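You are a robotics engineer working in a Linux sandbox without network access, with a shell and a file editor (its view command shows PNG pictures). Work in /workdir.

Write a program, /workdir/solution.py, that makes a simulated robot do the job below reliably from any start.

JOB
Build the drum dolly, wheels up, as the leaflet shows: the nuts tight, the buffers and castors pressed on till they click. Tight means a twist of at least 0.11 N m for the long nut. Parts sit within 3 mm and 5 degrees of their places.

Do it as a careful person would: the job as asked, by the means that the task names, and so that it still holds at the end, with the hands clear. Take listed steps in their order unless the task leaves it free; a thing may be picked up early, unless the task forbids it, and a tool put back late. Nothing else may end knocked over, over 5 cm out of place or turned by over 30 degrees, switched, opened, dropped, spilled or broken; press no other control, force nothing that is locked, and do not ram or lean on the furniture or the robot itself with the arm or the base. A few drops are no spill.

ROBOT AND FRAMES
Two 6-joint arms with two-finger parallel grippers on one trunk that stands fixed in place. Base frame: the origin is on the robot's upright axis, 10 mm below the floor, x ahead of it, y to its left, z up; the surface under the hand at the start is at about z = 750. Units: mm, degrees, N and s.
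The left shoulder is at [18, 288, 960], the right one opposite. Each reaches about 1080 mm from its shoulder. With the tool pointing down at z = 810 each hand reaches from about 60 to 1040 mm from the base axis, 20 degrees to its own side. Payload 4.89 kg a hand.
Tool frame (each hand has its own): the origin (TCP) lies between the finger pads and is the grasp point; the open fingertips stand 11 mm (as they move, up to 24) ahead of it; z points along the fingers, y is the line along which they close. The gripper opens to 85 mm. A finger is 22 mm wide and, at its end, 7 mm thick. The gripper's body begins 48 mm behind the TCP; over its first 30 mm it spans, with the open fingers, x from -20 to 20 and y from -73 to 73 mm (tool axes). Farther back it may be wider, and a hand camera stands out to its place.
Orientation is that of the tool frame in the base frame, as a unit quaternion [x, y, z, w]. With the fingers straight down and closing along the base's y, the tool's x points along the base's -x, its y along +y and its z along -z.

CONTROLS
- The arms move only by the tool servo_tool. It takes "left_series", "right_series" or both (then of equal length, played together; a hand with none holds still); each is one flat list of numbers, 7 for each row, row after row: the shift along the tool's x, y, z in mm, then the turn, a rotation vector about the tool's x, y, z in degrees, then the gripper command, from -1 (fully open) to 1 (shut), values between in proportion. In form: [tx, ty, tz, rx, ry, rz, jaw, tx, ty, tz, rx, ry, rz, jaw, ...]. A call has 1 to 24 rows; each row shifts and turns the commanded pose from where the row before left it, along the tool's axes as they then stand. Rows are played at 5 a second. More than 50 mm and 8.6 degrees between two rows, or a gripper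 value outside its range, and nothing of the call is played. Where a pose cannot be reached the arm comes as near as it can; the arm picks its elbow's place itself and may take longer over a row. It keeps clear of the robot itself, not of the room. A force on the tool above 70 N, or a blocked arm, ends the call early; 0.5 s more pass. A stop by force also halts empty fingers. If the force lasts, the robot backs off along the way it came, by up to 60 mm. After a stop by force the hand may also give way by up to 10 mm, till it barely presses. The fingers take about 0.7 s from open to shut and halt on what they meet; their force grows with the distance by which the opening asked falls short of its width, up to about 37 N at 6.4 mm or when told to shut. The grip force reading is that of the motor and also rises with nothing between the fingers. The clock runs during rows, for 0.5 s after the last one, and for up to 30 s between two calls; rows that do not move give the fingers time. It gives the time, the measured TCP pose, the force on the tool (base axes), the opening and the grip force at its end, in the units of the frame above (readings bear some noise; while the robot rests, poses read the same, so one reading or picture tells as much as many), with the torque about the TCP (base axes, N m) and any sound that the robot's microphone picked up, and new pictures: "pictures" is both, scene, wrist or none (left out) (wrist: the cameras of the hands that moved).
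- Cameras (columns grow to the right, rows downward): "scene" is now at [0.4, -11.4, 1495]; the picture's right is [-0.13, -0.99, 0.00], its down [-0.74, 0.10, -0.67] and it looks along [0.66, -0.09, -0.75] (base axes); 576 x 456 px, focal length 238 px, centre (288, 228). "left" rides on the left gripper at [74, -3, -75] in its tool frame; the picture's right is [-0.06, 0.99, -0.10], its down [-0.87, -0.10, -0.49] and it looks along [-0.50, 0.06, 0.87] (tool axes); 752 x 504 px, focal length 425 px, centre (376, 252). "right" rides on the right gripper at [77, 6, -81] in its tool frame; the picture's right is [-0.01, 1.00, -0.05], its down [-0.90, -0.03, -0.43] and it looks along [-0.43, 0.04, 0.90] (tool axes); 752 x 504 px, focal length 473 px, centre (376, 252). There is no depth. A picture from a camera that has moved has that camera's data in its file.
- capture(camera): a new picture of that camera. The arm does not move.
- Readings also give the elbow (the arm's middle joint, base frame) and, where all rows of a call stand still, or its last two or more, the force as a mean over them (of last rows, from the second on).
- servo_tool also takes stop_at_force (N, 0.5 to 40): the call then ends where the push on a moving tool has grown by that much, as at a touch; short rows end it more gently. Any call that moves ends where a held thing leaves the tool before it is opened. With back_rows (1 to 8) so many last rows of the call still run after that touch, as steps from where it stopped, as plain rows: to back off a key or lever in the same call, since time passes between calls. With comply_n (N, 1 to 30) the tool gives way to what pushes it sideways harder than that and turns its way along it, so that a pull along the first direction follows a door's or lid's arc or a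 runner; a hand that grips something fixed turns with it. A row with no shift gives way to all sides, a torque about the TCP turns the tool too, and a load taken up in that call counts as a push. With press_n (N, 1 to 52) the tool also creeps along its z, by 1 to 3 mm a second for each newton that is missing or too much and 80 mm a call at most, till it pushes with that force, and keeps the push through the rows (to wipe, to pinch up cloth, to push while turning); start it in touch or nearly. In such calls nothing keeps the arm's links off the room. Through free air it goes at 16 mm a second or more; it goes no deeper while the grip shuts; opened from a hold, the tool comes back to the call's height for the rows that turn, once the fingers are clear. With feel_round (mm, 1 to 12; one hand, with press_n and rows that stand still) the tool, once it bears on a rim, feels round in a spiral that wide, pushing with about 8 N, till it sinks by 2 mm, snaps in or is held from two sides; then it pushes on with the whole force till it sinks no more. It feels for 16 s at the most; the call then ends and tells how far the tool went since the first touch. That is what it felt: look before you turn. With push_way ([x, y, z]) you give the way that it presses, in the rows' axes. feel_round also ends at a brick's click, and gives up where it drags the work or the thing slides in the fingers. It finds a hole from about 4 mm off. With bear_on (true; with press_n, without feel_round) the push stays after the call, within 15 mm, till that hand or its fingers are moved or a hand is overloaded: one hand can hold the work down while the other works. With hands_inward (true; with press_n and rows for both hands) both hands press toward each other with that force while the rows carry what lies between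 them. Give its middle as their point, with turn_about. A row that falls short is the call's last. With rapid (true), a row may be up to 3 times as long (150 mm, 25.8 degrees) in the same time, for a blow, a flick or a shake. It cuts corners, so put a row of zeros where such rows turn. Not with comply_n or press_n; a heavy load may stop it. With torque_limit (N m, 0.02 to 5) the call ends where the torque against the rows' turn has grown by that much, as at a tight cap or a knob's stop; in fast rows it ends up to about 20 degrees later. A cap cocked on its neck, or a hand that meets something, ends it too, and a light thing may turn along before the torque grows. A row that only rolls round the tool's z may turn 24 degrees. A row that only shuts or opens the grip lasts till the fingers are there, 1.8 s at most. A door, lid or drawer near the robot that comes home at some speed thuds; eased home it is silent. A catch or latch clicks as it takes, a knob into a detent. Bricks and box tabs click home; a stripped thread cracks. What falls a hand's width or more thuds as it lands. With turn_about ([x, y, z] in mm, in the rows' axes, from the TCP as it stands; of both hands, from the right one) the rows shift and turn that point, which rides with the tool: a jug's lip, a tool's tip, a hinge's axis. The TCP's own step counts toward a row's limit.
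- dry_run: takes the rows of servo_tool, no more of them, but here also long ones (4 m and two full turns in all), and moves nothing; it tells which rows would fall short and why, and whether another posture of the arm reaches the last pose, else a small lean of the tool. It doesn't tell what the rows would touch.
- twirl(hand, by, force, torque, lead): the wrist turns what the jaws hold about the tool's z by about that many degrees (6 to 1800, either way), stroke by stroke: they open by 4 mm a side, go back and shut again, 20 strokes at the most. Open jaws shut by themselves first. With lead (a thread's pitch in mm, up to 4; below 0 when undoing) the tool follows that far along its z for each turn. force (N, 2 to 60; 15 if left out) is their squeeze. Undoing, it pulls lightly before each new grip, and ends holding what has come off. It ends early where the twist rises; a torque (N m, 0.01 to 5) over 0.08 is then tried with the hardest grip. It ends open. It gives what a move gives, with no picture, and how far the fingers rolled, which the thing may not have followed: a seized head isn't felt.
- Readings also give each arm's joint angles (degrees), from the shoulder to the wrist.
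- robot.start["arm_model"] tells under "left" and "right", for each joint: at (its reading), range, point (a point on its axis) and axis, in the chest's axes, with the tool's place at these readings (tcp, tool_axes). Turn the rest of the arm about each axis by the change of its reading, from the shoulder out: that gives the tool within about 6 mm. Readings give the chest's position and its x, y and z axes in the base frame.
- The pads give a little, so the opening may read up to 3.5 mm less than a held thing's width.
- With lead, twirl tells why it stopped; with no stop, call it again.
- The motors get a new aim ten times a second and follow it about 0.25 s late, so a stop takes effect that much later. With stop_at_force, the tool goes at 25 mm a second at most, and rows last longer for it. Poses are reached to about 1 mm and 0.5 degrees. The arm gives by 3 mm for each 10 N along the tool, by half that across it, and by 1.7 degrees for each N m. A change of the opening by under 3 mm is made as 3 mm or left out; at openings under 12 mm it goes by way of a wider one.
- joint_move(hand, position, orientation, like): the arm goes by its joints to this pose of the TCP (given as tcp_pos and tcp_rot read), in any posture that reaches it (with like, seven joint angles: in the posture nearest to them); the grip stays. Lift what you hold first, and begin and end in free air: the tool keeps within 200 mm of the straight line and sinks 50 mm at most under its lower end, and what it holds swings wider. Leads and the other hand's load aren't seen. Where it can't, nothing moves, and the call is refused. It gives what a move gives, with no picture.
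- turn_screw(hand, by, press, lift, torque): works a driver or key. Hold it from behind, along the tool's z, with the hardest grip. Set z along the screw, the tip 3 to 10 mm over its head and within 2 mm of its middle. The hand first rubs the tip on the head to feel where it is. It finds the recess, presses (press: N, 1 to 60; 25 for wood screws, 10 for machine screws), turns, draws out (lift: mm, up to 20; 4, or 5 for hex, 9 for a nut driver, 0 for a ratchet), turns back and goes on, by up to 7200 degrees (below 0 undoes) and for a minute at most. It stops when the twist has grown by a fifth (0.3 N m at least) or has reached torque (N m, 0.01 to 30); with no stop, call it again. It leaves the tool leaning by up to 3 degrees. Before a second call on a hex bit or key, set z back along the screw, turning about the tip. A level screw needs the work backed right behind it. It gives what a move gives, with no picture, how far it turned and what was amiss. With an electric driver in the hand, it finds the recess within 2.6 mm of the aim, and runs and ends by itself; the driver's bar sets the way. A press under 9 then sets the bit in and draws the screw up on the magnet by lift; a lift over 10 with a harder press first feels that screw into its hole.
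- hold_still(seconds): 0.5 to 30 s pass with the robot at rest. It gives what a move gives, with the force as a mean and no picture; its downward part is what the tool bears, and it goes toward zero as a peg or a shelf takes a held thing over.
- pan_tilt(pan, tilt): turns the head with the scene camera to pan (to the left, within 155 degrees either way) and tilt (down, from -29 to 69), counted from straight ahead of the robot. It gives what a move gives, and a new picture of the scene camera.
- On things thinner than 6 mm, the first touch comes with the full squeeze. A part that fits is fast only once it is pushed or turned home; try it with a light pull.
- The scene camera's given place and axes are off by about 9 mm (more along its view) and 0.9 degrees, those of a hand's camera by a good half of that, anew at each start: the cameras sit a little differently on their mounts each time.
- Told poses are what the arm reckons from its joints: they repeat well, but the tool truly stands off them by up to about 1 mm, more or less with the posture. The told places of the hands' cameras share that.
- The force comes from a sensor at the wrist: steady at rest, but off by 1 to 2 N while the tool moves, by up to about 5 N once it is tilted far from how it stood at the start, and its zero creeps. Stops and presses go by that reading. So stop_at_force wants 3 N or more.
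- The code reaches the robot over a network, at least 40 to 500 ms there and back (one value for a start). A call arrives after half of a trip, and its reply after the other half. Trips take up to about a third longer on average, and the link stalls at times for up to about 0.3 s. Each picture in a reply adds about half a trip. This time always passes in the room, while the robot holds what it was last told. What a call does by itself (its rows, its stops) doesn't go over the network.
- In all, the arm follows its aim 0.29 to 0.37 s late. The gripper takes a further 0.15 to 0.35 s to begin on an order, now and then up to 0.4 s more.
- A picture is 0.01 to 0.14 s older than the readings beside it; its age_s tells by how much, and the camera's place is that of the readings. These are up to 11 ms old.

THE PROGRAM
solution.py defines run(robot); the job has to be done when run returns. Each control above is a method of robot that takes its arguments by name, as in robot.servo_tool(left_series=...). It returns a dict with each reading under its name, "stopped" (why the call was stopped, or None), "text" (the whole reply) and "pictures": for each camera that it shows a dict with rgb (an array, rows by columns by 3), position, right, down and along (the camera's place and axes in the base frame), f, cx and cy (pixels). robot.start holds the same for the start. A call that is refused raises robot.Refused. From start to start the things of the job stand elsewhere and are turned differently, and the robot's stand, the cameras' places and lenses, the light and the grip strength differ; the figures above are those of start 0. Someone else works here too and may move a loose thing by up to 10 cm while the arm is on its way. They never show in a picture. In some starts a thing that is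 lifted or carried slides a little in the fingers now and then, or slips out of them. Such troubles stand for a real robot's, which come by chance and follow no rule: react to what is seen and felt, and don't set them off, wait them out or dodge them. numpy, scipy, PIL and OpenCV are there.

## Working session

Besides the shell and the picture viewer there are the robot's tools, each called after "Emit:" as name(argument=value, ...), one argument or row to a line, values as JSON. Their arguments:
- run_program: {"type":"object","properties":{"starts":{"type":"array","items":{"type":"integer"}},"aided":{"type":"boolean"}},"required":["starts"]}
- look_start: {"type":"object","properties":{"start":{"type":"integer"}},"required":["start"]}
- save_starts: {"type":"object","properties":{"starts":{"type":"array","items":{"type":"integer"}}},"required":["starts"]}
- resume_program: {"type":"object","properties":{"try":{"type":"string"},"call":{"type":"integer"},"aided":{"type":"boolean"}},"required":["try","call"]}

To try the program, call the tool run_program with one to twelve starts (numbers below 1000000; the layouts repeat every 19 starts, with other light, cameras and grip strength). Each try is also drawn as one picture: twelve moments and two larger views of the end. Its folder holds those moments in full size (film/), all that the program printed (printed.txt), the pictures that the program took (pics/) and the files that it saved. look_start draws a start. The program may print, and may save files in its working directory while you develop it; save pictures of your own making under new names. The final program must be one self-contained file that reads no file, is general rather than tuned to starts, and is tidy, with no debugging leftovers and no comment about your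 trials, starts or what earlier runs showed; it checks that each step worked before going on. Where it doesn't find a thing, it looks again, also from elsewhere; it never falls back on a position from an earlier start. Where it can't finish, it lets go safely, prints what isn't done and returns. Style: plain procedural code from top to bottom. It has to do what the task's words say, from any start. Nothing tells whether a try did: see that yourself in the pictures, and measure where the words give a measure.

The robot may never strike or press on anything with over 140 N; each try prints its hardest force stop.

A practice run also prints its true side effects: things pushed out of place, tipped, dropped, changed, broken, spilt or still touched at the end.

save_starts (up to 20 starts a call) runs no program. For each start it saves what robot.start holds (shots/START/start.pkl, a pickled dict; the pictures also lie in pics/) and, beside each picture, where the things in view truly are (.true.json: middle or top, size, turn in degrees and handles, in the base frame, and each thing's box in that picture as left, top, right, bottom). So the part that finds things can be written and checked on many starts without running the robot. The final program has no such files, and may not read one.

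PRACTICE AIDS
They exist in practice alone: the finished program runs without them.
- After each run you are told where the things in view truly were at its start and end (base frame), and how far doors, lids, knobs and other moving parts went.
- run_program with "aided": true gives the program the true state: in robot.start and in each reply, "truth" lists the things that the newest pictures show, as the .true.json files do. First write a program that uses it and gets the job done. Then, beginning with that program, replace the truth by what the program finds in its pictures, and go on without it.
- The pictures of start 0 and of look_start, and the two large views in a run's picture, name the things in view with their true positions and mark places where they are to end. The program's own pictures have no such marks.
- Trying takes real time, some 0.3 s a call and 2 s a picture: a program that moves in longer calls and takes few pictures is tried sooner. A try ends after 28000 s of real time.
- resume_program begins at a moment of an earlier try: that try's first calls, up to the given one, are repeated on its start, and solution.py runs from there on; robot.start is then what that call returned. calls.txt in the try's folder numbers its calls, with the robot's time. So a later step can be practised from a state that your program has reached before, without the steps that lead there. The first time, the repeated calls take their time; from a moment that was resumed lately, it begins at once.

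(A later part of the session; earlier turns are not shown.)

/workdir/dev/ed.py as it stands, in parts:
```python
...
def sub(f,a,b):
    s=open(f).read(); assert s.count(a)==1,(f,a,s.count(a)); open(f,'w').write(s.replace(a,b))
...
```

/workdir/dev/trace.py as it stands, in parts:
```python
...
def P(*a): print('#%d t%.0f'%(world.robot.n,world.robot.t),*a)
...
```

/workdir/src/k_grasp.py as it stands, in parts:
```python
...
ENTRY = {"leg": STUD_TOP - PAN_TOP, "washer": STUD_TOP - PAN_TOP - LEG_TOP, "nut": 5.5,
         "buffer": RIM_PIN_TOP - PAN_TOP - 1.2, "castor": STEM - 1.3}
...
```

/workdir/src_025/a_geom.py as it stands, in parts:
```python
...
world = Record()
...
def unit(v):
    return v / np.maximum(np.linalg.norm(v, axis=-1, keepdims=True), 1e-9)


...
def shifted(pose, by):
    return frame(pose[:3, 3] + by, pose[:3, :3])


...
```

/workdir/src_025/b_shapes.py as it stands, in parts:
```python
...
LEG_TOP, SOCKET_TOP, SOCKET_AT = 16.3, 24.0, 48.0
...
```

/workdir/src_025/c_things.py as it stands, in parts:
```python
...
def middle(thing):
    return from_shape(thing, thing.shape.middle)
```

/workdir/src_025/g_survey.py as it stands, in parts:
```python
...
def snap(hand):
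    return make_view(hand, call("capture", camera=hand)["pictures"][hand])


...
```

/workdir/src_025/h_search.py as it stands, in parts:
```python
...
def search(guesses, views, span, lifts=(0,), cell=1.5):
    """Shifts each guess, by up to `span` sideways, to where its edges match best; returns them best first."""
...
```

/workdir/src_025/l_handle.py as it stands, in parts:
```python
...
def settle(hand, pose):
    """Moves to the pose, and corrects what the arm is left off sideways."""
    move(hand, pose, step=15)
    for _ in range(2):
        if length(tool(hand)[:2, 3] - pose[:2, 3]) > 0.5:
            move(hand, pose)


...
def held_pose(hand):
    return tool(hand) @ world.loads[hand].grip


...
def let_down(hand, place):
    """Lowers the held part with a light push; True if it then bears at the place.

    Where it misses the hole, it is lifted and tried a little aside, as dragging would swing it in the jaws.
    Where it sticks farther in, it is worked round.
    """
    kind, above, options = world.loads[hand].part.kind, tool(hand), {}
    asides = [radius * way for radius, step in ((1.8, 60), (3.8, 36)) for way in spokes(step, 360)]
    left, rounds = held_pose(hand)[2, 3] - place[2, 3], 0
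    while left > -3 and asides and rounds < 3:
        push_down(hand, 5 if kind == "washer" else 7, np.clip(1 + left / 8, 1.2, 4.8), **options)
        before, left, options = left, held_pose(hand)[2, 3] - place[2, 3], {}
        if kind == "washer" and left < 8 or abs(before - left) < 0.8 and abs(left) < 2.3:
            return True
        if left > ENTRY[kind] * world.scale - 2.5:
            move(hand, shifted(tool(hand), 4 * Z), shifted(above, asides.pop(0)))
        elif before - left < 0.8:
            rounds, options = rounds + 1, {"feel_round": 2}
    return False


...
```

```bash
cd /workdir && grep -h -B3 -A1 "passed its limit" runs/01[5-9]_*/printed.txt runs/02*/printed.txt | cut -c1-220 | head -20; python - <<'EOF'
import glob,re,numpy as np
F=[]
for f in glob.glob('runs/02[1-3]_*/printed.txt'):
    base=None
    for l in open(f):
        m=re.search(r'F\[(.*?)\]',l)
        if ' settle ' in l: base=np.array(m.group(1).split(),float)
        elif re.search(r' push [57] ',l): F.append(np.hypot(*(np.array(m.group(1).split(),float)-base)[:2]))
print('lateral force in let_down, percentiles 50/90/99/100',np.percentile(F,[50,90,99,100]).round(1))
EOF
```

```text
#972 t2659 plan left seat 3 yaw 0 cost 17.7 lean 45 width 39.0 [53. 53.] point in tool [ 8.   0.  13.1]
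#976 t2673    refit True 0.61 0.61 1 castor [ 614.8 -137.5  749.4] yaw -120.9 tilt 94.3 TRUE d=[-0.2  1.5  0.4] dz=[ 2.3 -0.7] yaw -122.0 tilt 94
#979 t2679 grip [ 596.6 -129.7  763.1] F[ 1.  -0.6  1.4] w38.6 wanted [ 596.3 -129.7  763.1] 39.0
      [982 servo_tool t=2687.9] {'stopped': 'stopped in row 3 (left hand): the force on the tool passed its limit at 89 N (the readings are from after the '}
#982 t2688 !!! TROUBLE the left hand was stopped: stopped in row 3 (left hand): the force on the tool passed its limit at 89 N (the readings are from after the stop); the commanded pose is now the measured one last fit 0
Setback: the left hand was stopped: stopped in row 3 (left hand): the force on the tool passed its limit at 89 N (the readings are from after the stop); the commanded pose is now the measured one
      [986 servo_tool t=2698.5] {'stopped': 'stopped in row 9 (left hand): the force on the tool changed by as much as was asked; the commanded pose now li'}
--
#628 t1849    refit True 0.53 0.53 1 castor [721.1  -2.1 821.2] yaw 53.5 tilt 0.0 TRUE ?
#630 t1852 push 12 1.0s {} [723.4   0.9 881.4] F[-0.7  1.  12.6] w0.0
#631 t1854 push 24 1.0s {} [724.2   1.2 881.1] F[-0.1  2.7 24.5] w0.0
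      [632 servo_tool t=1855.4] {'stopped': 'stopped in row 3 (right hand): the force on the tool passed its limit at 70 N (the readings are from after the', 'heard': 'snap'}
#632 t1855 push 36 1.0s {} [724.9   1.3 880.7] F[-1.7 -0.9  3.1] w0.0
lateral force in let_down, percentiles 50/90/99/100 [ 1.3  3.2  5.8 11.8]
```

```bash
cd /workdir/dev && python - <<'EOF'
from ed import *
l='/workdir/src/l_handle.py'
sub(l,'''    Where it sticks farther in, it is worked round.
''','''    Where it sticks farther in, it is worked round, unless it is a castor that may stand on the leg beside its socket.
''')
sub(l,'''        elif before - left < 0.8:
''','''        elif before - left < 0.8:
            if kind == "castor" and left < (ENTRY[kind] - SOCKET_TOP + LEG_TOP) * world.scale + 2:
                return False
''')
sub(l,'''    for _ in range(2):
        view = snap(hand)
''','''    for _ in range(1 if kind == "castor" else 2):  # a castor that missed may have turned in the jaws unseen
        view = snap(hand)
''')
EOF
cat > x_miss.py <<'EOF'

# rehearsal: the third castor is aimed beside its socket, onto the leg
_settle=settle; MS=Record(n=0)
def settle(hand,pose):
    if world.loads[hand].part.kind=='castor':
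        MS.n+=1
        if MS.n==3:
            P('MISAIM'); pose=shifted(pose,19*unit((middle(world.pan)-held_pose(hand)[:3,3])*[1,1,0]))
    _settle(hand,pose)
EOF
cd .. && ./mk.sh 14 dev/x_miss.py && diff -r src src_025
```

```text
diff -r src/l_handle.py src_025/l_handle.py
129c129
<     Where it sticks farther in, it is worked round, unless it is a castor that may stand on the leg beside its socket.
---
>     Where it sticks farther in, it is worked round.
142,143d141
<             if kind == "castor" and left < (ENTRY[kind] - SOCKET_TOP + LEG_TOP) * world.scale + 2:
<                 return False
169c167
<     for _ in range(1 if kind == "castor" else 2):  # a castor that missed may have turned in the jaws unseen
---
>     for _ in range(2):
```

Emit:
run_program(
  starts=[217,212,27,46],
  aided=true,
)

```text
start 217: the program ran to its end; ended at 2551 s after 900 calls; force stops 0; side effects: none; picture: runs/027_start217/film.png
truly, at the start (base frame, mm): dolly pan middle [712.0, 12.0, 772.0], turned -89.0 degrees; dolly leg middle [633.0, 186.0, 753.0], turned 13.0 degrees; thick washer middle [827.0, 361.0, 759.0], turned -99.0 degrees; dolly leg middle [675.0, 255.0, 753.0], turned 4.0 degrees; thick washer middle [823.0, 307.0, 759.0], turned 88.0 degrees; dolly leg middle [672.0, 343.0, 753.0], turned 121.0 degrees; thick washer middle [810.0, 251.0, 759.0], turned 85.0 degrees; dolly leg middle [880.0, 455.0, 753.0], turned 150.0 degrees; thick washer middle [800.0, 202.0, 759.0], turned -82.0 degrees; long nut middle [631.0, -398.0, 749.0], turned -88.0 degrees; swivel castor middle [565.0, -394.0, 754.0], turned 128.0 degrees; round buffer middle [1038.0, 285.0, 751.0], turned -77.0 degrees; long nut middle [713.0, 415.0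, 749.0], turned -172.0 degrees; swivel castor middle [659.0, -184.0, 754.0], turned -98.0 degrees; round buffer middle [672.0, -302.0, 751.0], turned -16.0 degrees; long nut middle [995.0, 230.0, 749.0], turned 24.0 degrees
truly, at the end (base frame, mm): dolly pan middle [706.0, 17.0, 772.0], turned -89.0 degrees; dolly leg middle [767.0, -42.0, 782.0], turned -44.0 degrees; thick washer middle [652.0, 68.0, 788.0], turned -112.0 degrees; dolly leg middle [764.0, 79.0, 782.0], turned 46.0 degrees; thick washer middle [654.0, -38.0, 788.0], turned 77.0 degrees; dolly leg middle [648.0, -44.0, 782.0], turned -133.0 degrees; thick washer middle [757.0, 71.0, 788.0], turned 105.0 degrees; dolly leg middle [645.0, 75.0, 782.0], turned 137.0 degrees; thick washer middle [760.0, -35.0, 788.0], turned -65.0 degrees; long nut middle [757.0, 71.0, 804.0], turned 168.0 degrees; swivel castor middle [799.0, 115.0, 812.0], turned 47.0 degrees; round buffer middle [578.0, 14.0, 781.0], turned -103.0 degrees; long nut middle [654.0, -38.0, 804.0], turned 8.0 degrees; swivel castor middle [614.0, -81.0, 812.0], turned -133.0 degrees; round buffer middle [833.0, 20.0, 781.0], turned 47.0 degrees; long nut middle [651.0, 69.0, 804.0], turned -11.0 degrees
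                                                                                                                                                                                                                                                                                                                                                                                                                                                                                                                                                                                                                                                                                                                                                                                                                                                                                                                                                                                                                                                                                                                                                                                                                                                                                                                                                                                                                                                                                                                                                                                                                                                                                                                                                                                                                                                                                                                                                                                                                                                                                                                                                                                                                                                                                                                                                                                                                                                                                                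                                                               
#900 t2550 END troubles 2 real 3209

start 212: the program ran to its end; ended at 2533 s after 915 calls; force stops 0; side effects: none; picture: runs/027_start212/film.png
truly, at the start (base frame, mm): dolly pan middle [652.0, -49.0, 770.0], turned -79.0 degrees; dolly leg middle [498.0, 165.0, 752.0], turned -90.0 degrees; thick washer middle [693.0, 278.0, 760.0], turned -43.0 degrees; dolly leg middle [596.0, 133.0, 752.0], turned -146.0 degrees; thick washer middle [709.0, 230.0, 760.0], turned 102.0 degrees; dolly leg middle [601.0, 256.0, 752.0], turned 170.0 degrees; thick washer middle [726.0, 179.0, 760.0], turned -64.0 degrees; dolly leg middle [589.0, 324.0, 752.0], turned -8.0 degrees; thick washer middle [745.0, 127.0, 760.0], turned -69.0 degrees; long nut middle [576.0, -297.0, 749.0], turned 27.0 degrees; swivel castor middle [826.0, -378.0, 753.0], turned -84.0 degrees; round buffer middle [562.0, -535.0, 751.0], turned 87.0 degrees; long nut middle [808.0, 125.0, 749.0], turned -92.0 degrees; swivel castor middle [653.0, -451.0, 753.0], turned -114.0 degrees; round buffer middle [862.0, -487.0, 751.0], turned -41.0 degrees; long nut middle [804.0, 264.0, 749.0], turned -99.0 degrees
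truly, at the end (base frame, mm): dolly pan middle [644.0, -42.0, 770.0], turned -80.0 degrees; dolly leg middle [710.0, -87.0, 780.0], turned -34.0 degrees; dolly leg middle [600.0, -107.0, 780.0], turned -124.0 degrees; dolly leg middle [580.0, 2.0, 780.0], turned 145.0 degrees; thick washer middle [685.0, 16.0, 785.0], turned -68.0 degrees; dolly leg middle [690.0, 23.0, 780.0], turned 55.0 degrees; long nut middle [684.0, 15.0, 800.0], turned 108.0 degrees; swivel castor middle [749.0, -114.0, 808.0], turned -35.0 degrees; round buffer middle [623.0, 75.0, 778.0], turned 98.0 degrees; swivel castor middle [574.0, -146.0, 808.0], turned -123.0 degrees; round buffer middle [527.0, -64.0, 778.0], turned -34.0 degrees; swivel castor middle [716.0, 61.0, 808.0], turned 55.0 degrees; round buffer middle [666.0, -160.0, 778.0], turned -15.0 degrees; swivel castor middle [541.0, 29.0, 808.0], turned 145.0 degrees; round buffer middle [762.0, -21.0, 778.0], turned 0.0 degrees; folded blue shorts middle [529.0, 564.0, 764.0], turned -91.0 degrees
                                                                                                                                                                                                                                                                                                                                                                                                                                                                                                                                                                                                                                                                                                                                                                                                                                                                                                                                                                                                                                                                                                                                                                                                                                                                                                                                                                                             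                                                                                                                                                                                                                                                                                                                                                                                                                                                                                                                                                                                                                                                                                                                                                                                                                                                                                                                                                                                                                                                                                                                                                                  
#915 t2533 END troubles 2 real 3313

start 27: the program ran to its end; ended at 2601 s after 965 calls; force stops 0; side effects: none; picture: runs/027_start27/film.png
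truly, at the start (base frame, mm): dolly pan middle [712.0, 12.0, 772.0], turned -89.0 degrees; dolly leg middle [633.0, 186.0, 753.0], turned 13.0 degrees; thick washer middle [827.0, 361.0, 759.0], turned -99.0 degrees; dolly leg middle [675.0, 255.0, 753.0], turned 4.0 degrees; thick washer middle [823.0, 307.0, 759.0], turned 88.0 degrees; dolly leg middle [672.0, 343.0, 753.0], turned 121.0 degrees; thick washer middle [810.0, 251.0, 759.0], turned 85.0 degrees; dolly leg middle [880.0, 455.0, 753.0], turned 150.0 degrees; thick washer middle [800.0, 202.0, 759.0], turned -82.0 degrees; long nut middle [631.0, -398.0, 749.0], turned -88.0 degrees; swivel castor middle [565.0, -394.0, 754.0], turned 128.0 degrees; round buffer middle [1038.0, 285.0, 751.0], turned -77.0 degrees; long nut middle [713.0, 415.0, 749.0], turned -172.0 degrees; swivel castor middle [659.0, -184.0, 754.0], turned -98.0 degrees; round buffer middle [672.0, -302.0, 751.0], turned -16.0 degrees; long nut middle [995.0, 230.0, 749.0], turned 24.0 degrees
truly, at the end (base frame, mm): dolly pan middle [704.0, 20.0, 772.0], turned -90.0 degrees; dolly leg middle [764.0, -40.0, 782.0], turned -45.0 degrees; thick washer middle [652.0, 73.0, 788.0], turned -83.0 degrees; dolly leg middle [765.0, 80.0, 782.0], turned 45.0 degrees; thick washer middle [651.0, -33.0, 788.0], turned 112.0 degrees; dolly leg middle [645.0, -39.0, 782.0], turned -135.0 degrees; thick washer middle [758.0, 73.0, 788.0], turned 100.0 degrees; dolly leg middle [645.0, 80.0, 782.0], turned 135.0 degrees; thick washer middle [758.0, -33.0, 788.0], turned -68.0 degrees; long nut middle [758.0, 73.0, 804.0], turned 168.0 degrees; swivel castor middle [801.0, 116.0, 812.0], turned 44.0 degrees; round buffer middle [577.0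, 21.0, 781.0], turned -106.0 degrees; long nut middle [651.0, -33.0, 804.0], turned 16.0 degrees; swivel castor middle [609.0, -74.0, 812.0], turned -135.0 degrees; round buffer middle [832.0, 20.0, 781.0], turned 45.0 degrees; long nut middle [651.0, 74.0, 804.0], turned -15.0 degrees
                                                                                                                                                                                                                                                                                                                                                                                                                                                                                                                                                                                                                                                                                                                                                                                                                                                                                                                                                                                                                                                                                                                                                                                                                                                                                                                                                                                                                                                                                                                                                                                                                                                                                                                                                                                                                                                                                                                                                                                                                                                                                                                                                                                                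                                                                                                                                                                                                                                                                                                                                                               
#965 t2601 END troubles 3 real 3344

start 46: the program ran to its end; ended at 2586 s after 998 calls; force stops 0; side effects: none; picture: runs/027_start46/film.png
truly, at the start (base frame, mm): dolly pan middle [712.0, 12.0, 772.0], turned -89.0 degrees; dolly leg middle [633.0, 186.0, 753.0], turned 13.0 degrees; thick washer middle [827.0, 361.0, 759.0], turned -99.0 degrees; dolly leg middle [675.0, 255.0, 753.0], turned 4.0 degrees; thick washer middle [823.0, 307.0, 759.0], turned 88.0 degrees; dolly leg middle [672.0, 343.0, 753.0], turned 121.0 degrees; thick washer middle [810.0, 251.0, 759.0], turned 85.0 degrees; dolly leg middle [880.0, 455.0, 753.0], turned 150.0 degrees; thick washer middle [800.0, 202.0, 759.0], turned -82.0 degrees; long nut middle [631.0, -398.0, 749.0], turned -88.0 degrees; swivel castor middle [565.0, -394.0, 754.0], turned 128.0 degrees; round buffer middle [1038.0, 285.0, 751.0], turned -77.0 degrees; long nut middle [713.0, 415.0, 749.0], turned -172.0 degrees; swivel castor middle [659.0, -184.0, 754.0], turned -98.0 degrees; round buffer middle [672.0, -302.0, 751.0], turned -16.0 degrees; long nut middle [995.0, 230.0, 749.0], turned 24.0 degrees
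truly, at the end (base frame, mm): dolly pan middle [707.0, 16.0, 772.0], turned -89.0 degrees; dolly leg middle [768.0, -43.0, 782.0], turned -44.0 degrees; thick washer middle [653.0, 69.0, 788.0], turned -83.0 degrees; dolly leg middle [766.0, 78.0, 782.0], turned 46.0 degrees; thick washer middle [655.0, -39.0, 788.0], turned 114.0 degrees; dolly leg middle [649.0, -45.0, 782.0], turned -134.0 degrees; thick washer middle [759.0, 69.0, 788.0], turned 101.0 degrees; dolly leg middle [646.0, 74.0, 782.0], turned 137.0 degrees; thick washer middle [762.0, -37.0, 788.0], turned -67.0 degrees; long nut middle [759.0, 70.0, 804.0], turned 165.0 degrees; swivel castor middle [800.0, 114.0, 812.0], turned 45.0 degrees; round buffer middle [579.0, 13.0, 781.0], turned -104.0 degrees; long nut middle [655.0, -38.0, 804.0], turned 17.0 degrees; swivel castor middle [614.0, -81.0, 812.0], turned -133.0 degrees; round buffer middle [834.0, 19.0, 781.0], turned 44.0 degrees; long nut middle [653.0, 68.0, 804.0], turned -12.0 degrees
                                                                                                                                                                                                                                                                                                                                                                                                                                                                                                                                                                                                                                                                                                                                                                                                                                                                                                                                                                                                                                                                                                                                                                                                                                                                                                                                                                                                                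                                                                                                                                                                                                                                                                                                                                                                                                                                                                                                                                                                                                                                                                                                                                                                                                                                                                                                                                                                                                                                                                                                                                               
#998 t2586 END troubles 3 real 3429
```

```bash
cd /workdir; for d in runs/027_start*; do echo "== $d"; grep -n 'MISAIM\|TROUBLE\|dolly is\|Not done' $d/printed.txt | cut -c1-220; done; diff -r src src_025
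```

```text
== runs/027_start212
221:#397 t1353 !!! TROUBLE a nut is no longer where it was last fit 0.04 ['mount_one', 'advance', 'inspect']
401:#751 t2194 MISAIM
405:#755 t2206 !!! TROUBLE a castor does not go on last fit 0.68 ['mount_one', 'advance', 'thread_on']
469:The dolly is built.
== runs/027_start217
302:#529 t1761 !!! TROUBLE a buffer no longer lies in the jaws as it was taken last fit 0.17 ['mount_one', 'advance', 'thread_on', 'measure_load']
393:#730 t2187 MISAIM
397:#734 t2200 !!! TROUBLE a castor does not go on last fit 0.66 ['mount_one', 'advance', 'thread_on']
462:The dolly is built.
== runs/027_start27
177:#322 t1000 !!! TROUBLE a nut is no longer where it was last fit 0.05 ['mount_one', 'advance', 'inspect']
309:#599 t1867 !!! TROUBLE a buffer no longer lies in the jaws as it was taken last fit 0.18 ['mount_one', 'advance', 'thread_on', 'measure_load']
396:#795 t2257 MISAIM
400:#801 t2272 !!! TROUBLE a castor does not go on last fit 0.71 ['mount_one', 'advance', 'thread_on']
464:The dolly is built.
== runs/027_start46
41:#113 t247 !!! TROUBLE a leg is no longer where it was last fit 0.06 ['mount_one', 'advance', 'inspect']
325:#627 t1875 !!! TROUBLE a buffer no longer lies in the jaws as it was taken last fit 0.17 ['mount_one', 'advance', 'thread_on', 'measure_load']
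415:#826 t2250 MISAIM
419:#830 t2262 !!! TROUBLE a castor does not go on last fit 0.74 ['mount_one', 'advance', 'thread_on']
485:The dolly is built.
diff -r src/l_handle.py src_025/l_handle.py
129c129
<     Where it sticks farther in, it is worked round, unless it is a castor that may stand on the leg beside its socket.
---
>     Where it sticks farther in, it is worked round.
142,143d141
<             if kind == "castor" and left < (ENTRY[kind] - SOCKET_TOP + LEG_TOP) * world.scale + 2:
<                 return False
169c167
<     for _ in range(1 if kind == "castor" else 2):  # a castor that missed may have turned in the jaws unseen
---
>     for _ in range(2):
```

```bash
cd /workdir; cat src/l_handle.py; wc -l src/*.py
```

```text
# ---------------------------------------------------------------- handling

def settle(hand, pose):
    """Moves to the pose, and corrects what the arm is left off sideways."""
    move(hand, pose, step=15)
    for _ in range(2):
        if length(tool(hand)[:2, 3] - pose[:2, 3]) > 0.5:
            move(hand, pose)


def feel_to(hand, pose, force=7):
    """Moves slowly toward the pose till something is touched; returns how far from it the tool ends."""
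    follow_path(hand, [pose], step=5, rest=1, stop_at_force=force)
    return length(tool(hand)[:3, 3] - pose[:3, 3])


def push_down(hand, force, seconds, **options):
    here = tool(hand)
    return play({hand: [here] * round(5 * seconds)}, press_n=force, push_way=(-here[2, :3]).tolist(), **options)


def grip(hand, pose, width):
    """Feels its way in to the pose and shuts the jaws on something of that width."""
    if feel_to(hand, pose) > 3:
        raise Trouble("the fingers met something on the way in")
    set_jaws(hand, 0)
    if abs(opening(hand) - width) > 4:
        raise Trouble(f"the jaws shut to {opening(hand):.0f} mm instead of {width:.0f} mm")


def let_go(hand, width):
    set_jaws(hand, width)
    world.loads[hand] = None
    move(hand, clear_of(tool(hand), 12), clear_of(tool(hand), 42), step=15, rest=0)


def held_pose(hand):
    return tool(hand) @ world.loads[hand].grip


def aim_again(hand, part, pose):
    """The tool pose, corrected by where this hand's own camera sees the part."""
    before = part.pose
    seen = refit(part, [snap(hand)])
    change = part.pose @ inverse(before)
    if not seen or length(apply(change, middle(part)) - middle(part)) > 4:
        raise Trouble(f"a {part.kind} is no longer where it was")
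    return change @ pose


def pick(part, plan):
    """Takes the part up; for the shallowest grasps, the fingertips press lightly on the top that it lies on."""
    hand, pose = plan.hand, part.pose @ inverse(plan.grip)
    set_jaws(hand, plan.openings[0])
    travel(hand, clear_of(pose, 40))
    pose = aim_again(hand, part, pose)
    move(hand, clear_of(pose, 28), step=15, rest=0)
    grip(hand, shifted(pose, -2 * Z) if plan.depth < 1 else pose, plan.width)
    held = inverse(tool(hand)) @ part.pose
    world.loads[hand] = Record(part=part, grip=shifted(held, -apply(held, plan.point * part.scale)[1] * Y),
                               width=opening(hand), origin=part.pose)
    if feel_to(hand, shifted(tool(hand), 15 * Z), force=9) > 3:
        world.loads[hand] = None
        raise Trouble(f"a {part.kind} did not come up with the jaws")


def nudge(part):
    """Pushes a part that cannot be grasped where it lies a little way along."""
    plan = plan_nudge(part)
    if plan:
        hand, pose, shift = plan
        set_jaws(hand, 0)
        travel(hand, shifted(pose, 40 * Z))
        if feel_to(hand, pose, force=5) < 3:
            feel_to(hand, shifted(pose, shift), force=5)
        move(hand, shifted(tool(hand), -shift / 8), shifted(tool(hand), 45 * Z - shift / 8), step=15)


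def slid_guess(part, view, closing, way):
    """The held part as it best fits the view if it slid between the pads, as nearly along `way` as they allow."""
    way = unit(way - (way @ closing) * closing)
    return best_fit([new_part(part.kind, shifted(part.pose, by * way)) for by in (0, 4, 8)], [view], (0.2, 0.2, 3), 0,
                    start=2.5, axes=np.c_[np.cross(closing, way), closing, way])


def swung_guess(part, view, jaws):
    """The held part, swung about the line between the pads by as much as the view shows beyond doubt."""
    pivot, turns = apply(jaws, 16 * Z), np.arange(-35, 36, 5)

    def swung(by):
        return new_part(part.kind, frame(pivot, turn(jaws[:3, 1], by)) @ frame(-pivot) @ part.pose)

    weights = np.exp([20 * fit(swung(by), [view], 0.3, 0, start=1.5) for by in turns])
    mean = np.average(turns, weights=weights)
    doubt = np.sqrt(np.average((turns - mean) ** 2, weights=weights))
    return swung(mean - np.clip(mean, -doubt, doubt))


def measure_load(hand, view):
    """Finds how the part now lies in the jaws; it counts as slid only where the picture plainly shows it lower."""
    load = world.loads[hand]
    part = load.part
    if opening(hand) < load.width / 2:
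        raise Trouble(f"a {part.kind} slipped out of the jaws")
    part.pose = held_pose(hand)
    lain, sight = part.pose[:3, :3] @ load.origin[:3, :3].T, middle(part) - view.pose[:3, 3]
    seen = swung_guess(part, view, tool(hand)) if part.kind == "castor" else new_part(part.kind, part.pose)
    seen = best_fit([seen], [view], (0.2, 0.2, 0), (0, 0, 0.5), start=1.2, axes=lain)
    slid = [slid_guess(part, view, tool(hand)[:3, 1], down) for down in (-lain[:, 2], -Z) if angle(down, sight) > 22]
    seen = max([seen] + [guess for guess in slid if guess.score > seen.score + 0.08], key=lambda guess: guess.score)
    if seen.score < FOUND[part.kind] * max(0.6, 0.92 - 0.15 * part.failures):
        raise Trouble(f"a {part.kind} no longer lies in the jaws as it was taken")
    part.pose, load.grip = seen.pose, inverse(tool(hand)) @ seen.pose


def set_down(hand, place, width):
    """Puts the held part on the bench at this place."""
    part = world.loads[hand].part
    travel(hand, shifted(place, 35 * Z) @ inverse(world.loads[hand].grip))
    feel_to(hand, shifted(tool(hand), -40 * Z), force=4)
    part.pose, part.flat = held_pose(hand), False
    let_go(hand, width)


def let_down(hand, place):
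    """Lowers the held part with a light push; True if it then bears at the place.

    Where it misses the hole, it is lifted and tried a little aside, as dragging would swing it in the jaws.
    Where it sticks farther in, it is worked round, unless it is a castor that may stand on the leg beside its socket.
    """
    kind, above, options = world.loads[hand].part.kind, tool(hand), {}
    asides = [radius * way for radius, step in ((1.8, 60), (3.8, 36)) for way in spokes(step, 360)]
    left, rounds = held_pose(hand)[2, 3] - place[2, 3], 0
    while left > -3 and asides and rounds < 3:
        push_down(hand, 5 if kind == "washer" else 7, np.clip(1 + left / 8, 1.2, 4.8), **options)
        before, left, options = left, held_pose(hand)[2, 3] - place[2, 3], {}
        if kind == "washer" and left < 8 or abs(before - left) < 0.8 and abs(left) < 2.3:
            return True
        if left > ENTRY[kind] * world.scale - 2.5:
            move(hand, shifted(tool(hand), 4 * Z), shifted(above, asides.pop(0)))
        elif before - left < 0.8:
            if kind == "castor" and left < (ENTRY[kind] - SOCKET_TOP + LEG_TOP) * world.scale + 2:
                return False
            rounds, options = rounds + 1, {"feel_round": 2}
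    return False


def overlooks_seat(plan):
    """Whether the hand's camera will look down on the seat steeply enough to be sure of it, with the part over it."""
    eye = shifted(plan.goal.pose, plan.goal.rise * Z) @ inverse(plan.grip) @ world.cameras[plan.hand]
    return angle(eye[:3, 3] - plan.goal.pose[:3, 3], Z) < 50


def view_seat(kind, seat, hands=None):
    """Measures the seat anew from two sides, and returns those views."""
    spot = (2 * middle(new_part(kind, seat_pose(kind, seat))) + middle(world.pan)) / 3
    views = [look(spot, 210, hands=hands)]
    views.append(look(spot, 210, unlike=views, hands=hands))
    if not refit_seat(kind, seat, views):
        raise Trouble("the pan is no longer where it was")
    return views


def thread_on(part, plan):
    """Takes the held part to its seat, and lets it down over the stud or pin, or into the socket."""
    hand, goal, kind = plan.hand, plan.goal, part.kind
    load, entry = world.loads[hand], ENTRY[kind] * world.scale
    travel(hand, shifted(goal.pose, goal.rise * Z) @ inverse(load.grip))
    for _ in range(1 if kind == "castor" else 2):  # a castor that missed may have turned in the jaws unseen
        view = snap(hand)
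        measure_load(hand, view)
        if not refit_seat(kind, goal.seat, [view]) and overlooks_seat(plan):
            raise Trouble("the pan is no longer where it was")
        place = seat_pose(kind, goal.seat) @ frame(PROUD[kind] * Z, turn(Z, goal.yaw))
        if kind not in ("leg", "castor"):
            place[:3, :3] = aligning(part.pose[:3, 2], Z) @ part.pose[:3, :3]
        above = shifted(place, (entry + 2.5) * Z) @ inverse(load.grip)
        if hand_gap(above, load.width, obstacles(part)) < 2 or not reaches(hand, above, care=0.5):
            raise Trouble(f"a {kind} has slid too far in the jaws")
        settle(hand, above)
        if let_down(hand, place):
            if kind == "castor":
                measure_load(hand, snap(hand))
                if angle(part.pose[:3, 2], Z) > 5:
                    raise Trouble("a castor has swung aside in the jaws")
            part.pose, part.seat, part.flat = place, goal.seat, True
            let_go(hand, plan.openings[1])
            return
        move(hand, above, shifted(above, 20 * Z), step=8)
    raise Trouble(f"a {kind} does not go on")


def check_seat(part, proud):
    """Looks whether the part stands on its seat, `proud` above home at the most, and updates its pose."""
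    views = view_seat(part.kind, part.seat)
    home = seat_pose(part.kind, part.seat)
    turns = range(0, 60, 15) if part.kind == "nut" else [0]
    seen = best_fit([new_part(part.kind, frame(home[:3, 3] + height * Z, part.pose[:3, :3] @ turn(Z, yaw)))
                     for yaw in turns for height in np.arange(proud, -0.5, -3.6)],
                    views, 3, (1, 1, 10), others=obstacles(part))
    off = seen.pose[:3, 3] - home[:3, 3]
    if seen.score < 0.75 * FOUND[part.kind] or length(off[:2]) > 2.8 or not -3.8 < off[2] < proud + 2.5:
        raise Trouble(f"a {part.kind} does not sit where it should")
    part.pose = frame(home[:3, 3] + [*off[:2], np.clip(off[2], 0, proud)], turn(Z, heading(seen.pose[:, 0])))


def from_the_top(part, point, yaws, width, swing=0):
    """A hand and its pose, fingers down, their tips at the point; it must be able to swing round the part's axis."""
    centre = part.pose[:3, 3]
    for hand, yaw in product(by_nearness(point), sorted(map(wrap, yaws), key=lambda yaw: abs(yaw + swing / 2))):
        pose = frame(point + fingertip(0) * Z, pointing(yaw))
        poses = [frame(centre, turn(Z, by)) @ frame(-centre) @ pose
                 for by in np.linspace(0, swing, 2 + int(abs(swing) / 10))]
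        if all(hand_gap(p, width, obstacles(part)) > 1 and reaches(hand, p) for p in poses + [shifted(pose, 45 * Z)]):
            set_jaws(hand, width)
            travel(hand, shifted(pose, 40 * Z))
            return hand, pose
    raise Trouble(f"no hand can get at a {part.kind} from above")


def tighten(nut):
    hand, pose = from_the_top(nut, middle(nut) - 7 * Z, heading(nut.pose[:, 0]) + np.arange(0, 360, 60), 32)
    grip(hand, aim_again(hand, nut, pose), 18 * nut.scale)
    for _ in range(5):
        reply = call("twirl", hand=hand, by=1800, lead=1.25 * nut.scale, torque=0.2)
        if reply["stopped"]:
            break
    let_go(hand, 32)
    if "twist" not in str(reply["stopped"]):
        raise Trouble(f"a nut did not come tight: {reply['stopped']}")


def swivel(castor):
    """Turns a castor in its socket till the wheel trails outward, as the leaflet shows."""
    for _ in range(4):
        swing = wrap(heading(seat_pose("castor", castor.seat)[:, 0]) - heading(castor.pose[:, 0]))
        if abs(swing) < 2.2:
            return
        swing, centre = np.clip(swing, -120, 120), castor.pose[:3, 3]
        hand, pose = from_the_top(castor, from_shape(castor, WHEEL) - 8 * Z,
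                                  heading(castor.pose[:, 0]) + np.array([0, 180]), 38, swing)
        grip(hand, aim_again(hand, castor, pose), 23.1 * castor.scale)
        swings = [frame(centre, turn(Z, by)) @ frame(-centre) for by in np.linspace(0, swing, 2 + int(abs(swing) / 6))]
        move(hand, *[by @ tool(hand) for by in swings[1:]])
        castor.pose = swings[-1] @ castor.pose
        let_go(hand, 38)
        check_seat(castor, PROUD["castor"])
    raise Trouble("a castor does not turn in its socket")


def press_home(part):
    """Presses on the part's top with the shut fingers, harder and harder, till it clicks."""
    top = from_shape(part, WHEEL + 20 * Z if part.kind == "castor" else BUFFER_TOP * Z)
    hand, pose = from_the_top(part, top, heading(part.pose[:, 0]) + np.arange(0, 360, 90), 0)
    move(hand, shifted(aim_again(hand, part, pose), 6 * Z), step=15, rest=0)
    heard = world.clicks
    for force in (12, 24, 36, 46, 52, 52):
        if world.clicks == heard:
            push_down(hand, force, 1)
    move(hand, shifted(tool(hand), 40 * Z), step=15, rest=0)
    if not world.clicks:
        raise Trouble(f"a {part.kind} did not click")


def fasten(part):
    check_seat(part, PROUD[part.kind])
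    if part.kind == "nut":
        tighten(part)
    if part.kind == "castor":
        swivel(part)
    if part.kind in ("buffer", "castor"):
        press_home(part)
    if PROUD[part.kind]:
        check_seat(part, 0)
    part.done, world.clicks = True, 0


   85 src/a_geom.py
  125 src/b_shapes.py
   12 src/c_things.py
  147 src/d_vision.py
  120 src/e_arm.py
  198 src/f_plan.py
  107 src/g_survey.py
   95 src/h_search.py
  170 src/i_bench.py
  261 src/j_parts.py
  221 src/k_grasp.py
  277 src/l_handle.py
  118 src/m_run.py
 1936 total
```

```bash
cd /workdir; for d in runs/027_start*; do echo "== $d"; n=$(grep -n MISAIM $d/printed.txt | cut -d: -f1); sed -n "${n},$((n+16))p" $d/printed.txt | cut -c1-200; done
```

```text
== runs/027_start212
#751 t2194 MISAIM
#752 t2196 settle [551.2  -3.5 850.3] F[-2.4 -2.4  0.4] w39.2 off [0.3 0.  0.9] [-0.2 -0.4 -0.1]
#753 t2200 push 7 3.6s {} [550.8  -3.7 839.8] F[-1.9 -2.4  7.2] w39.2
#754 t2204 push 7 2.3s {} [550.8  -3.7 839.7] F[-2.2 -2.1  7.4] w39.2
#755 t2206 !!! TROUBLE a castor does not go on last fit 0.68 ['mount_one', 'advance', 'thread_on']
Setback: a castor does not go on
      [759 servo_tool t=2221.3] {'stopped': 'stopped in row 9 (right hand): the force on the tool changed by as much as was asked; the commanded pose now l'}
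#792 t2263    refit True 0.25 0.62 9 pan [644.5 -43.1 769.4] yaw 10.3 tilt 0.0 TRUE d=[ 0.5 -1.1 -0.6] dz=[-0.8 -0.4] yaw -80.0 tilt 0
#822 t2343 stock {'leg': 0, 'washer': 0, 'nut': 0, 'buffer': 0, 'castor': 0} [('block', np.float64(0.85)), ('strip', np.float64(0.63))]
     castor [ 827. -378.  753.] 0.62 | castor [ 774. -540.  753.] 0.51
#826 t2364    refit True 0.67 0.67 2 castor [ 773.7 -540.3  753.3] yaw 14.0 tilt 95.0 TRUE d=[-0.3 -0.3  0.3] dz=[ 1.9 -0.7] yaw 13.0 tilt 94
#826 t2364    refit True 0.76 0.76 2 block [ 740.  -388.6  764.4] yaw 87.6 tilt 90.0 TRUE d=[ 0.   0.4 -0.6] dz=[-0.1 -0.1] yaw -92.0 tilt 90
#826 t2364 inspect castor [ 773.7 -540.3  753.3] yaw 14.0 tilt 95.0 TRUE d=[-0.3 -0.3  0.3] dz=[ 1.9 -0.7] yaw 13.0 tilt 94
#826 t2364 plan right seat 1 yaw 0 cost 14.4 lean 45 width 38.9 [52.9 52.9] point in tool [-4.  -0.  16.1]
#830 t2371    refit True 0.68 0.68 2 pan [644.1 -42.8 769.4] yaw 10.3 tilt 0.0 TRUE d=[ 0.1 -0.8 -0.6] dz=[-0.8 -0.4] yaw -80.0 tilt 0
#830 t2371    refit True 0.72 0.72 2 leg [579.    1.7 779.1] yaw 145.3 tilt 0.0 TRUE d=[-1.  -0.3 -0.9] dz=[-0.6 -0.2] yaw 145.0 tilt 0
#833 t2378    refit True 0.72 0.72 1 castor [ 773.9 -540.4  753.3] yaw 14.0 tilt 95.0 TRUE d=[-0.1 -0.4  0.3] dz=[ 1.9 -0.7] yaw 13.0 tilt 94
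== runs/027_start217
#730 t2187 MISAIM
#731 t2189 settle [617.2  83.9 861. ] F[ 0.2 -1.1 -1.4] w41.6 off [0.2 0.2 0.2] [ 0.1  0.1 -0.2]
#732 t2194 push 7 3.7s {} [617.1  84.3 848.8] F[-0.4 -1.1  5.6] w41.6
#733 t2197 push 7 2.2s {} [617.1  84.  848.7] F[0.3 0.2 5.5] w41.6
#734 t2200 !!! TROUBLE a castor does not go on last fit 0.66 ['mount_one', 'advance', 'thread_on']
Setback: a castor does not go on
      [738 servo_tool t=2212.4] {'stopped': 'stopped in row 9 (right hand): the force on the tool changed by as much as was asked; the commanded pose now l'}
#771 t2258    refit True 0.25 0.63 8 pan [706.6  16.8 771.8] yaw 1.4 tilt 0.0 TRUE d=[ 0.6 -0.2 -0.2] dz=[0.5 0.1] yaw -89.0 tilt 0
#799 t2331 stock {'leg': 0, 'washer': 0, 'nut': 0, 'buffer': 0, 'castor': 0} [('block', np.float64(0.82)), ('strip', np.float64(0.77))]
     castor [ 719. -196.  753.] 0.57 | castor [ 714. -400.  754.] 0.54
#804 t2354    refit True 0.66 0.66 2 castor [ 714.1 -400.3  753.2] yaw -14.9 tilt 94.3 TRUE ?
#804 t2354 inspect castor [ 714.1 -400.3  753.2] yaw -14.9 tilt 94.3 TRUE ?
#804 t2354 plan right seat 1 yaw 0 cost 14.9 lean 45 width 41.7 [55.7 55.7] point in tool [-8.  -0.  12.8]
#808 t2362    refit True 0.64 0.64 2 pan [705.8  16.5 771.8] yaw 1.4 tilt 0.0 TRUE d=[-0.2 -0.5 -0.2] dz=[0.5 0.1] yaw -89.0 tilt 0
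#808 t2362    refit True 0.69 0.69 2 leg [645.   74.7 782.2] yaw 136.5 tilt 0.0 TRUE d=[ 0.  -0.3  0.2] dz=[-0.3 -0.3] yaw 137.0 tilt 0
#812 t2373    refit True 0.75 0.75 1 castor [ 714.1 -400.3  753.2] yaw -15.0 tilt 94.3 TRUE ?
#815 t2378 grip [ 711.2 -421.3  766.7] F[-0.8 -0.9  0.3] w41.6 wanted [ 711.3 -421.   766.6] 41.7
== runs/027_start27
#795 t2257 MISAIM
#798 t2262 settle [618.6  86.8 857.4] F[-0.3  0.8 -1. ] w41.6 off [ 0.7  0.1 -0.8] [ 0.1 -0.1 -0.2]
#799 t2266 push 7 3.6s {} [617.9  86.6 847.4] F[-0.8  0.6  7.3] w41.6
#800 t2269 push 7 2.4s {} [618.   86.6 847.4] F[-0.4  0.6  5.3] w41.6
#801 t2272 !!! TROUBLE a castor does not go on last fit 0.71 ['mount_one', 'advance', 'thread_on']
Setback: a castor does not go on
      [805 servo_tool t=2284.0] {'stopped': 'stopped in row 9 (right hand): the force on the tool changed by as much as was asked; the commanded pose now l'}
#838 t2326    refit True 0.24 0.64 8 pan [703.4  20.3 771. ] yaw -0.1 tilt 0.0 TRUE d=[-0.6  0.3 -1. ] dz=[-0.2 -0.7] yaw -90.0 tilt 0
#866 t2393 stock {'leg': 0, 'washer': 0, 'nut': 0, 'buffer': 0, 'castor': 0} [('block', np.float64(0.78)), ('strip', np.float64(0.65))]
     castor [ 713. -400.  754.] 0.56 | castor [ 718. -196.  753.] 0.58
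#870 t2413    refit True 0.65 0.65 2 castor [ 713.5 -400.4  754. ] yaw -14.9 tilt 93.6 TRUE d=[-0.5 -0.4 -0. ] dz=[ 3.2 -1.4] yaw -16.0 tilt 94
#870 t2413 inspect castor [ 713.5 -400.4  754. ] yaw -14.9 tilt 93.6 TRUE d=[-0.5 -0.4 -0. ] dz=[ 3.2 -1.4] yaw -16.0 tilt 94
#870 t2413 plan right seat 1 yaw 0 cost 12.7 lean 52 width 41.7 [55.7 55.7] point in tool [-4.  -0.  12.8]
#874 t2421    refit True 0.73 0.73 2 pan [703.5  20.5 771. ] yaw -0.1 tilt 0.0 TRUE d=[-0.5  0.5 -1. ] dz=[-0.2 -0.7] yaw -90.0 tilt 0
#874 t2421    refit True 0.79 0.79 2 leg [644.2  79.7 781.4] yaw 135.2 tilt 0.0 TRUE d=[-0.8 -0.3 -0.6] dz=[-1.1 -1.1] yaw 135.0 tilt 0
#878 t2432    refit True 0.69 0.69 1 castor [ 714. -400.  754.] yaw -14.8 tilt 93.6 TRUE d=[-0.  0. -0.] dz=[ 3.2 -1.4] yaw -16.0 tilt 94
#881 t2438 grip [ 711.  -425.4  763.9] F[-0.7  0.1  2.8] w41.6 wanted [ 710.4 -424.8  763.9] 41.7
== runs/027_start46
#826 t2250 MISAIM
#827 t2252 settle [617.2  83.2 858.9] F[0.9 0.4 1. ] w42.2 off [ 0.4  0.2 -0.1] [ 0.1 -0.2  0. ]
#828 t2257 push 7 3.7s {} [616.4  83.1 848. ] F[0.5 0.8 5.5] w42.2
#829 t2260 push 7 2.3s {} [616.4  83.1 848. ] F[0.7 0.6 5.9] w42.2
#830 t2262 !!! TROUBLE a castor does not go on last fit 0.74 ['mount_one', 'advance', 'thread_on']
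Setback: a castor does not go on
      [834 servo_tool t=2274.4] {'stopped': 'stopped in row 9 (right hand): the force on the tool changed by as much as was asked; the commanded pose now l'}
#867 t2314    refit True 0.31 0.64 7 pan [707.2  14.9 770.9] yaw 1.2 tilt 0.0 TRUE d=[ 0.2 -1.1 -1.1] dz=[-0.4 -0.8] yaw -89.0 tilt 0
#894 t2380 stock {'leg': 0, 'washer': 0, 'nut': 0, 'buffer': 0, 'castor': 0} [('block', np.float64(0.81)), ('strip', np.float64(0.7))]
     castor [ 718. -197.  754.] 0.56 | castor [ 714. -401.  753.] 0.58
#899 t2403    refit True 0.66 0.66 2 castor [ 713.9 -400.6  753.4] yaw -15.0 tilt 93.7 TRUE d=[-0.1 -0.6 -0.6] dz=[ 2.5 -2.1] yaw -16.0 tilt 94
#899 t2403 inspect castor [ 713.9 -400.6  753.4] yaw -15.0 tilt 93.7 TRUE d=[-0.1 -0.6 -0.6] dz=[ 2.5 -2.1] yaw -16.0 tilt 94
#899 t2403 plan right seat 1 yaw 0 cost 13.1 lean 60 width 41.7 [55.7 55.7] point in tool [-4.   0.  12.8]
#903 t2410    refit True 0.70 0.70 2 pan [706.9  15.1 770.9] yaw 1.3 tilt 0.0 TRUE d=[-0.1 -0.9 -1.1] dz=[-0.4 -0.8] yaw -89.0 tilt 0
#903 t2410    refit True 0.77 0.77 2 leg [645.4  73.4 781.3] yaw 136.6 tilt 0.0 TRUE d=[-0.6 -0.6 -0.7] dz=[-1.2 -1.2] yaw 137.0 tilt 0
#907 t2419    refit True 0.75 0.75 1 castor [ 714.  -400.2  753.4] yaw -14.9 tilt 93.7 TRUE d=[-0.  -0.2 -0.6] dz=[ 2.5 -2.1] yaw -16.0 tilt 94
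#910 t2424 grip [ 710.1 -426.4  763. ] F[ 1.9 -0.2  1.3] w41.4 wanted [ 709.9 -426.4  762.1] 41.7
```

```bash
cd /workdir; cat src/m_run.py; cat src/*.py > solution.py; python -c "import ast;ast.parse(open('solution.py').read());print('ok')"; md5sum solution.py data/solution_025.py; grep -n "open(\|print(\|import " solution.py
```

```text
# ---------------------------------------------------------------- the job

# After so many setbacks in a row, with no part mounted between them, the program gives up.
PATIENCE = 10


def undone(kind):
    return 4 - sum(part.kind == kind and part.done for part in world.parts)


def next_part(kind):
    """One that waits on its seat, else the one that gave least trouble, lies on top and is nearest."""
    parts = [part for part in world.parts if part.kind == kind and not part.done]
    if not parts:
        raise Trouble(f"a {kind} is nowhere to be seen")
    return min(parts, key=lambda part: (part.seat is None, part.failures,
                                        length(middle(part)[:2]) - 30 * middle(part)[2]))


def advance(part):
    """Takes a part to its seat and fastens it or, where that cannot be done in one go, brings it a step nearer."""
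    if part.seat is None:
        inspect(part)
        if part.failures % 3 == 2:
            nudge(part)
            raise Trouble(f"a {part.kind} could not be taken from where it lay")
        plan = plan_move(part)
        if not plan:
            part.failures += 1
            return
        if plan.goal.seat is None:
            pick(part, plan)
            set_down(plan.hand, plan.goal.pose, plan.openings[1])
            return
        if not overlooks_seat(plan):
            view_seat(part.kind, plan.goal.seat, [plan.hand])
        pick(part, plan)
        thread_on(part, plan)
    fasten(part)


def put_back(hand):
    """Lays what the hand holds where it came from or, failing that, right under the hand."""
    load = world.loads[hand]
    try:
        set_down(hand, load.origin, opening(hand) + 10)
    except Trouble:
        if world.loads[hand]:
            feel_to(hand, shifted(tool(hand), -hand_height(tool(hand), opening(hand)) * Z), force=4)
            let_go(hand, opening(hand) + 10)


def clear_hands():
    """Lays down whatever a hand still holds, and takes both hands away, the one that is out first."""
    for hand in sorted(HANDS, key=lambda hand: -length(tool(hand)[:3, 3] - rest_pose(hand)[:3, 3])):
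        set_jaws(hand, world.jaws[hand])
        if world.loads[hand] and opening(hand) > 3:
            put_back(hand)
        elif hand_height(tool(hand), 85) < 120:
            let_go(hand, max(world.jaws[hand], opening(hand) + 8))
        world.loads[hand] = None
        try:
            park(hand)
        except Trouble:
            inward = unit((world.arms[hand].points[0] - tool(hand)[:3, 3]) * [1, 1, 0])
            move(hand, shifted(tool(hand), 50 * Z), shifted(tool(hand), 180 * Z + 120 * inward), step=20)
            call("joint_move", hand=hand, position=rest_pose(hand)[:3, 3].tolist(), orientation=[0, 1, 0, 0],
                 like=joints_for(hand, rest_pose(hand)).tolist())
        set_jaws(hand, 85)


def look_round(kind, setbacks):
    """Finds everything anew: after a setback from other spots, after several with less strict eyes."""
    if world.bench:
        clear_hands()
    views = survey_views(afresh=setbacks > 0)
    if not any(part.done for part in world.parts):
        learn_bench(views)
    take_stock(views, kind, leniency=max(0.8, 1 - 0.05 * max(0, setbacks - 1)))


def mount_one(kind):
    """Works till one more part of the kind is fast on the pan; False if that does not succeed."""
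    left, setbacks = undone(kind), 0
    while undone(kind) == left and setbacks < PATIENCE:
        part = None
        try:
            if world.unsure:
                look_round(kind, setbacks)
                world.unsure = False
            part = next_part(kind)
            advance(part)
        except (Trouble, ValueError, IndexError) as trouble:  # the latter two: pictures that show nothing to fit
            print(f"Setback: {trouble}")
            world.unsure, setbacks = True, setbacks + 1
            if part:
                part.failures += 1
    return undone(kind) < left


def run(robot):
    world.robot, world.reading, world.clicks, world.dice = robot, robot.start, 0, np.random.default_rng(0)
    world.arms = {hand: read_arm(robot.start, hand) for hand in HANDS}
    world.jaws, world.loads = dict.fromkeys(HANDS, 85), dict.fromkeys(HANDS)
    world.mounts, world.parts, world.woodwork = dict.fromkeys(HANDS, np.eye(4)), [], []
    world.bench, world.unsure = None, True
    for kind in ORDER:
        while undone(kind) and mount_one(kind):
            print(f"A {kind} is on.")
        if undone(kind):
            break
    try:
        if world.bench:
            clear_hands()
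    except Trouble as trouble:
        print(f"The hands could not be taken away: {trouble}")
    left = [f"{undone(kind)} of the {kind}s" for kind in ORDER if undone(kind)]
    print(f"Not done: {', '.join(left)}." if left else "The dolly is built.")
ok
d6fd70418083dd389052be88f68055cd  solution.py
247eab4c0a2ea6ef274975c43360675a  data/solution_025.py
6:from copy import copy
7:from functools import lru_cache
8:from itertools import product
9:from types import SimpleNamespace as Record
11:import cv2
12:import numpy as np
13:from numpy.lib.stride_tricks import sliding_window_view
14:from scipy.optimize import least_squares
15:from scipy.spatial import ConvexHull
16:from scipy.spatial.transform import Rotation
1912:            print(f"Setback: {trouble}")
1927:            print(f"A {kind} is on.")
1934:        print(f"The hands could not be taken away: {trouble}")
1936:    print(f"Not done: {', '.join(left)}." if left else "The dolly is built.")
```

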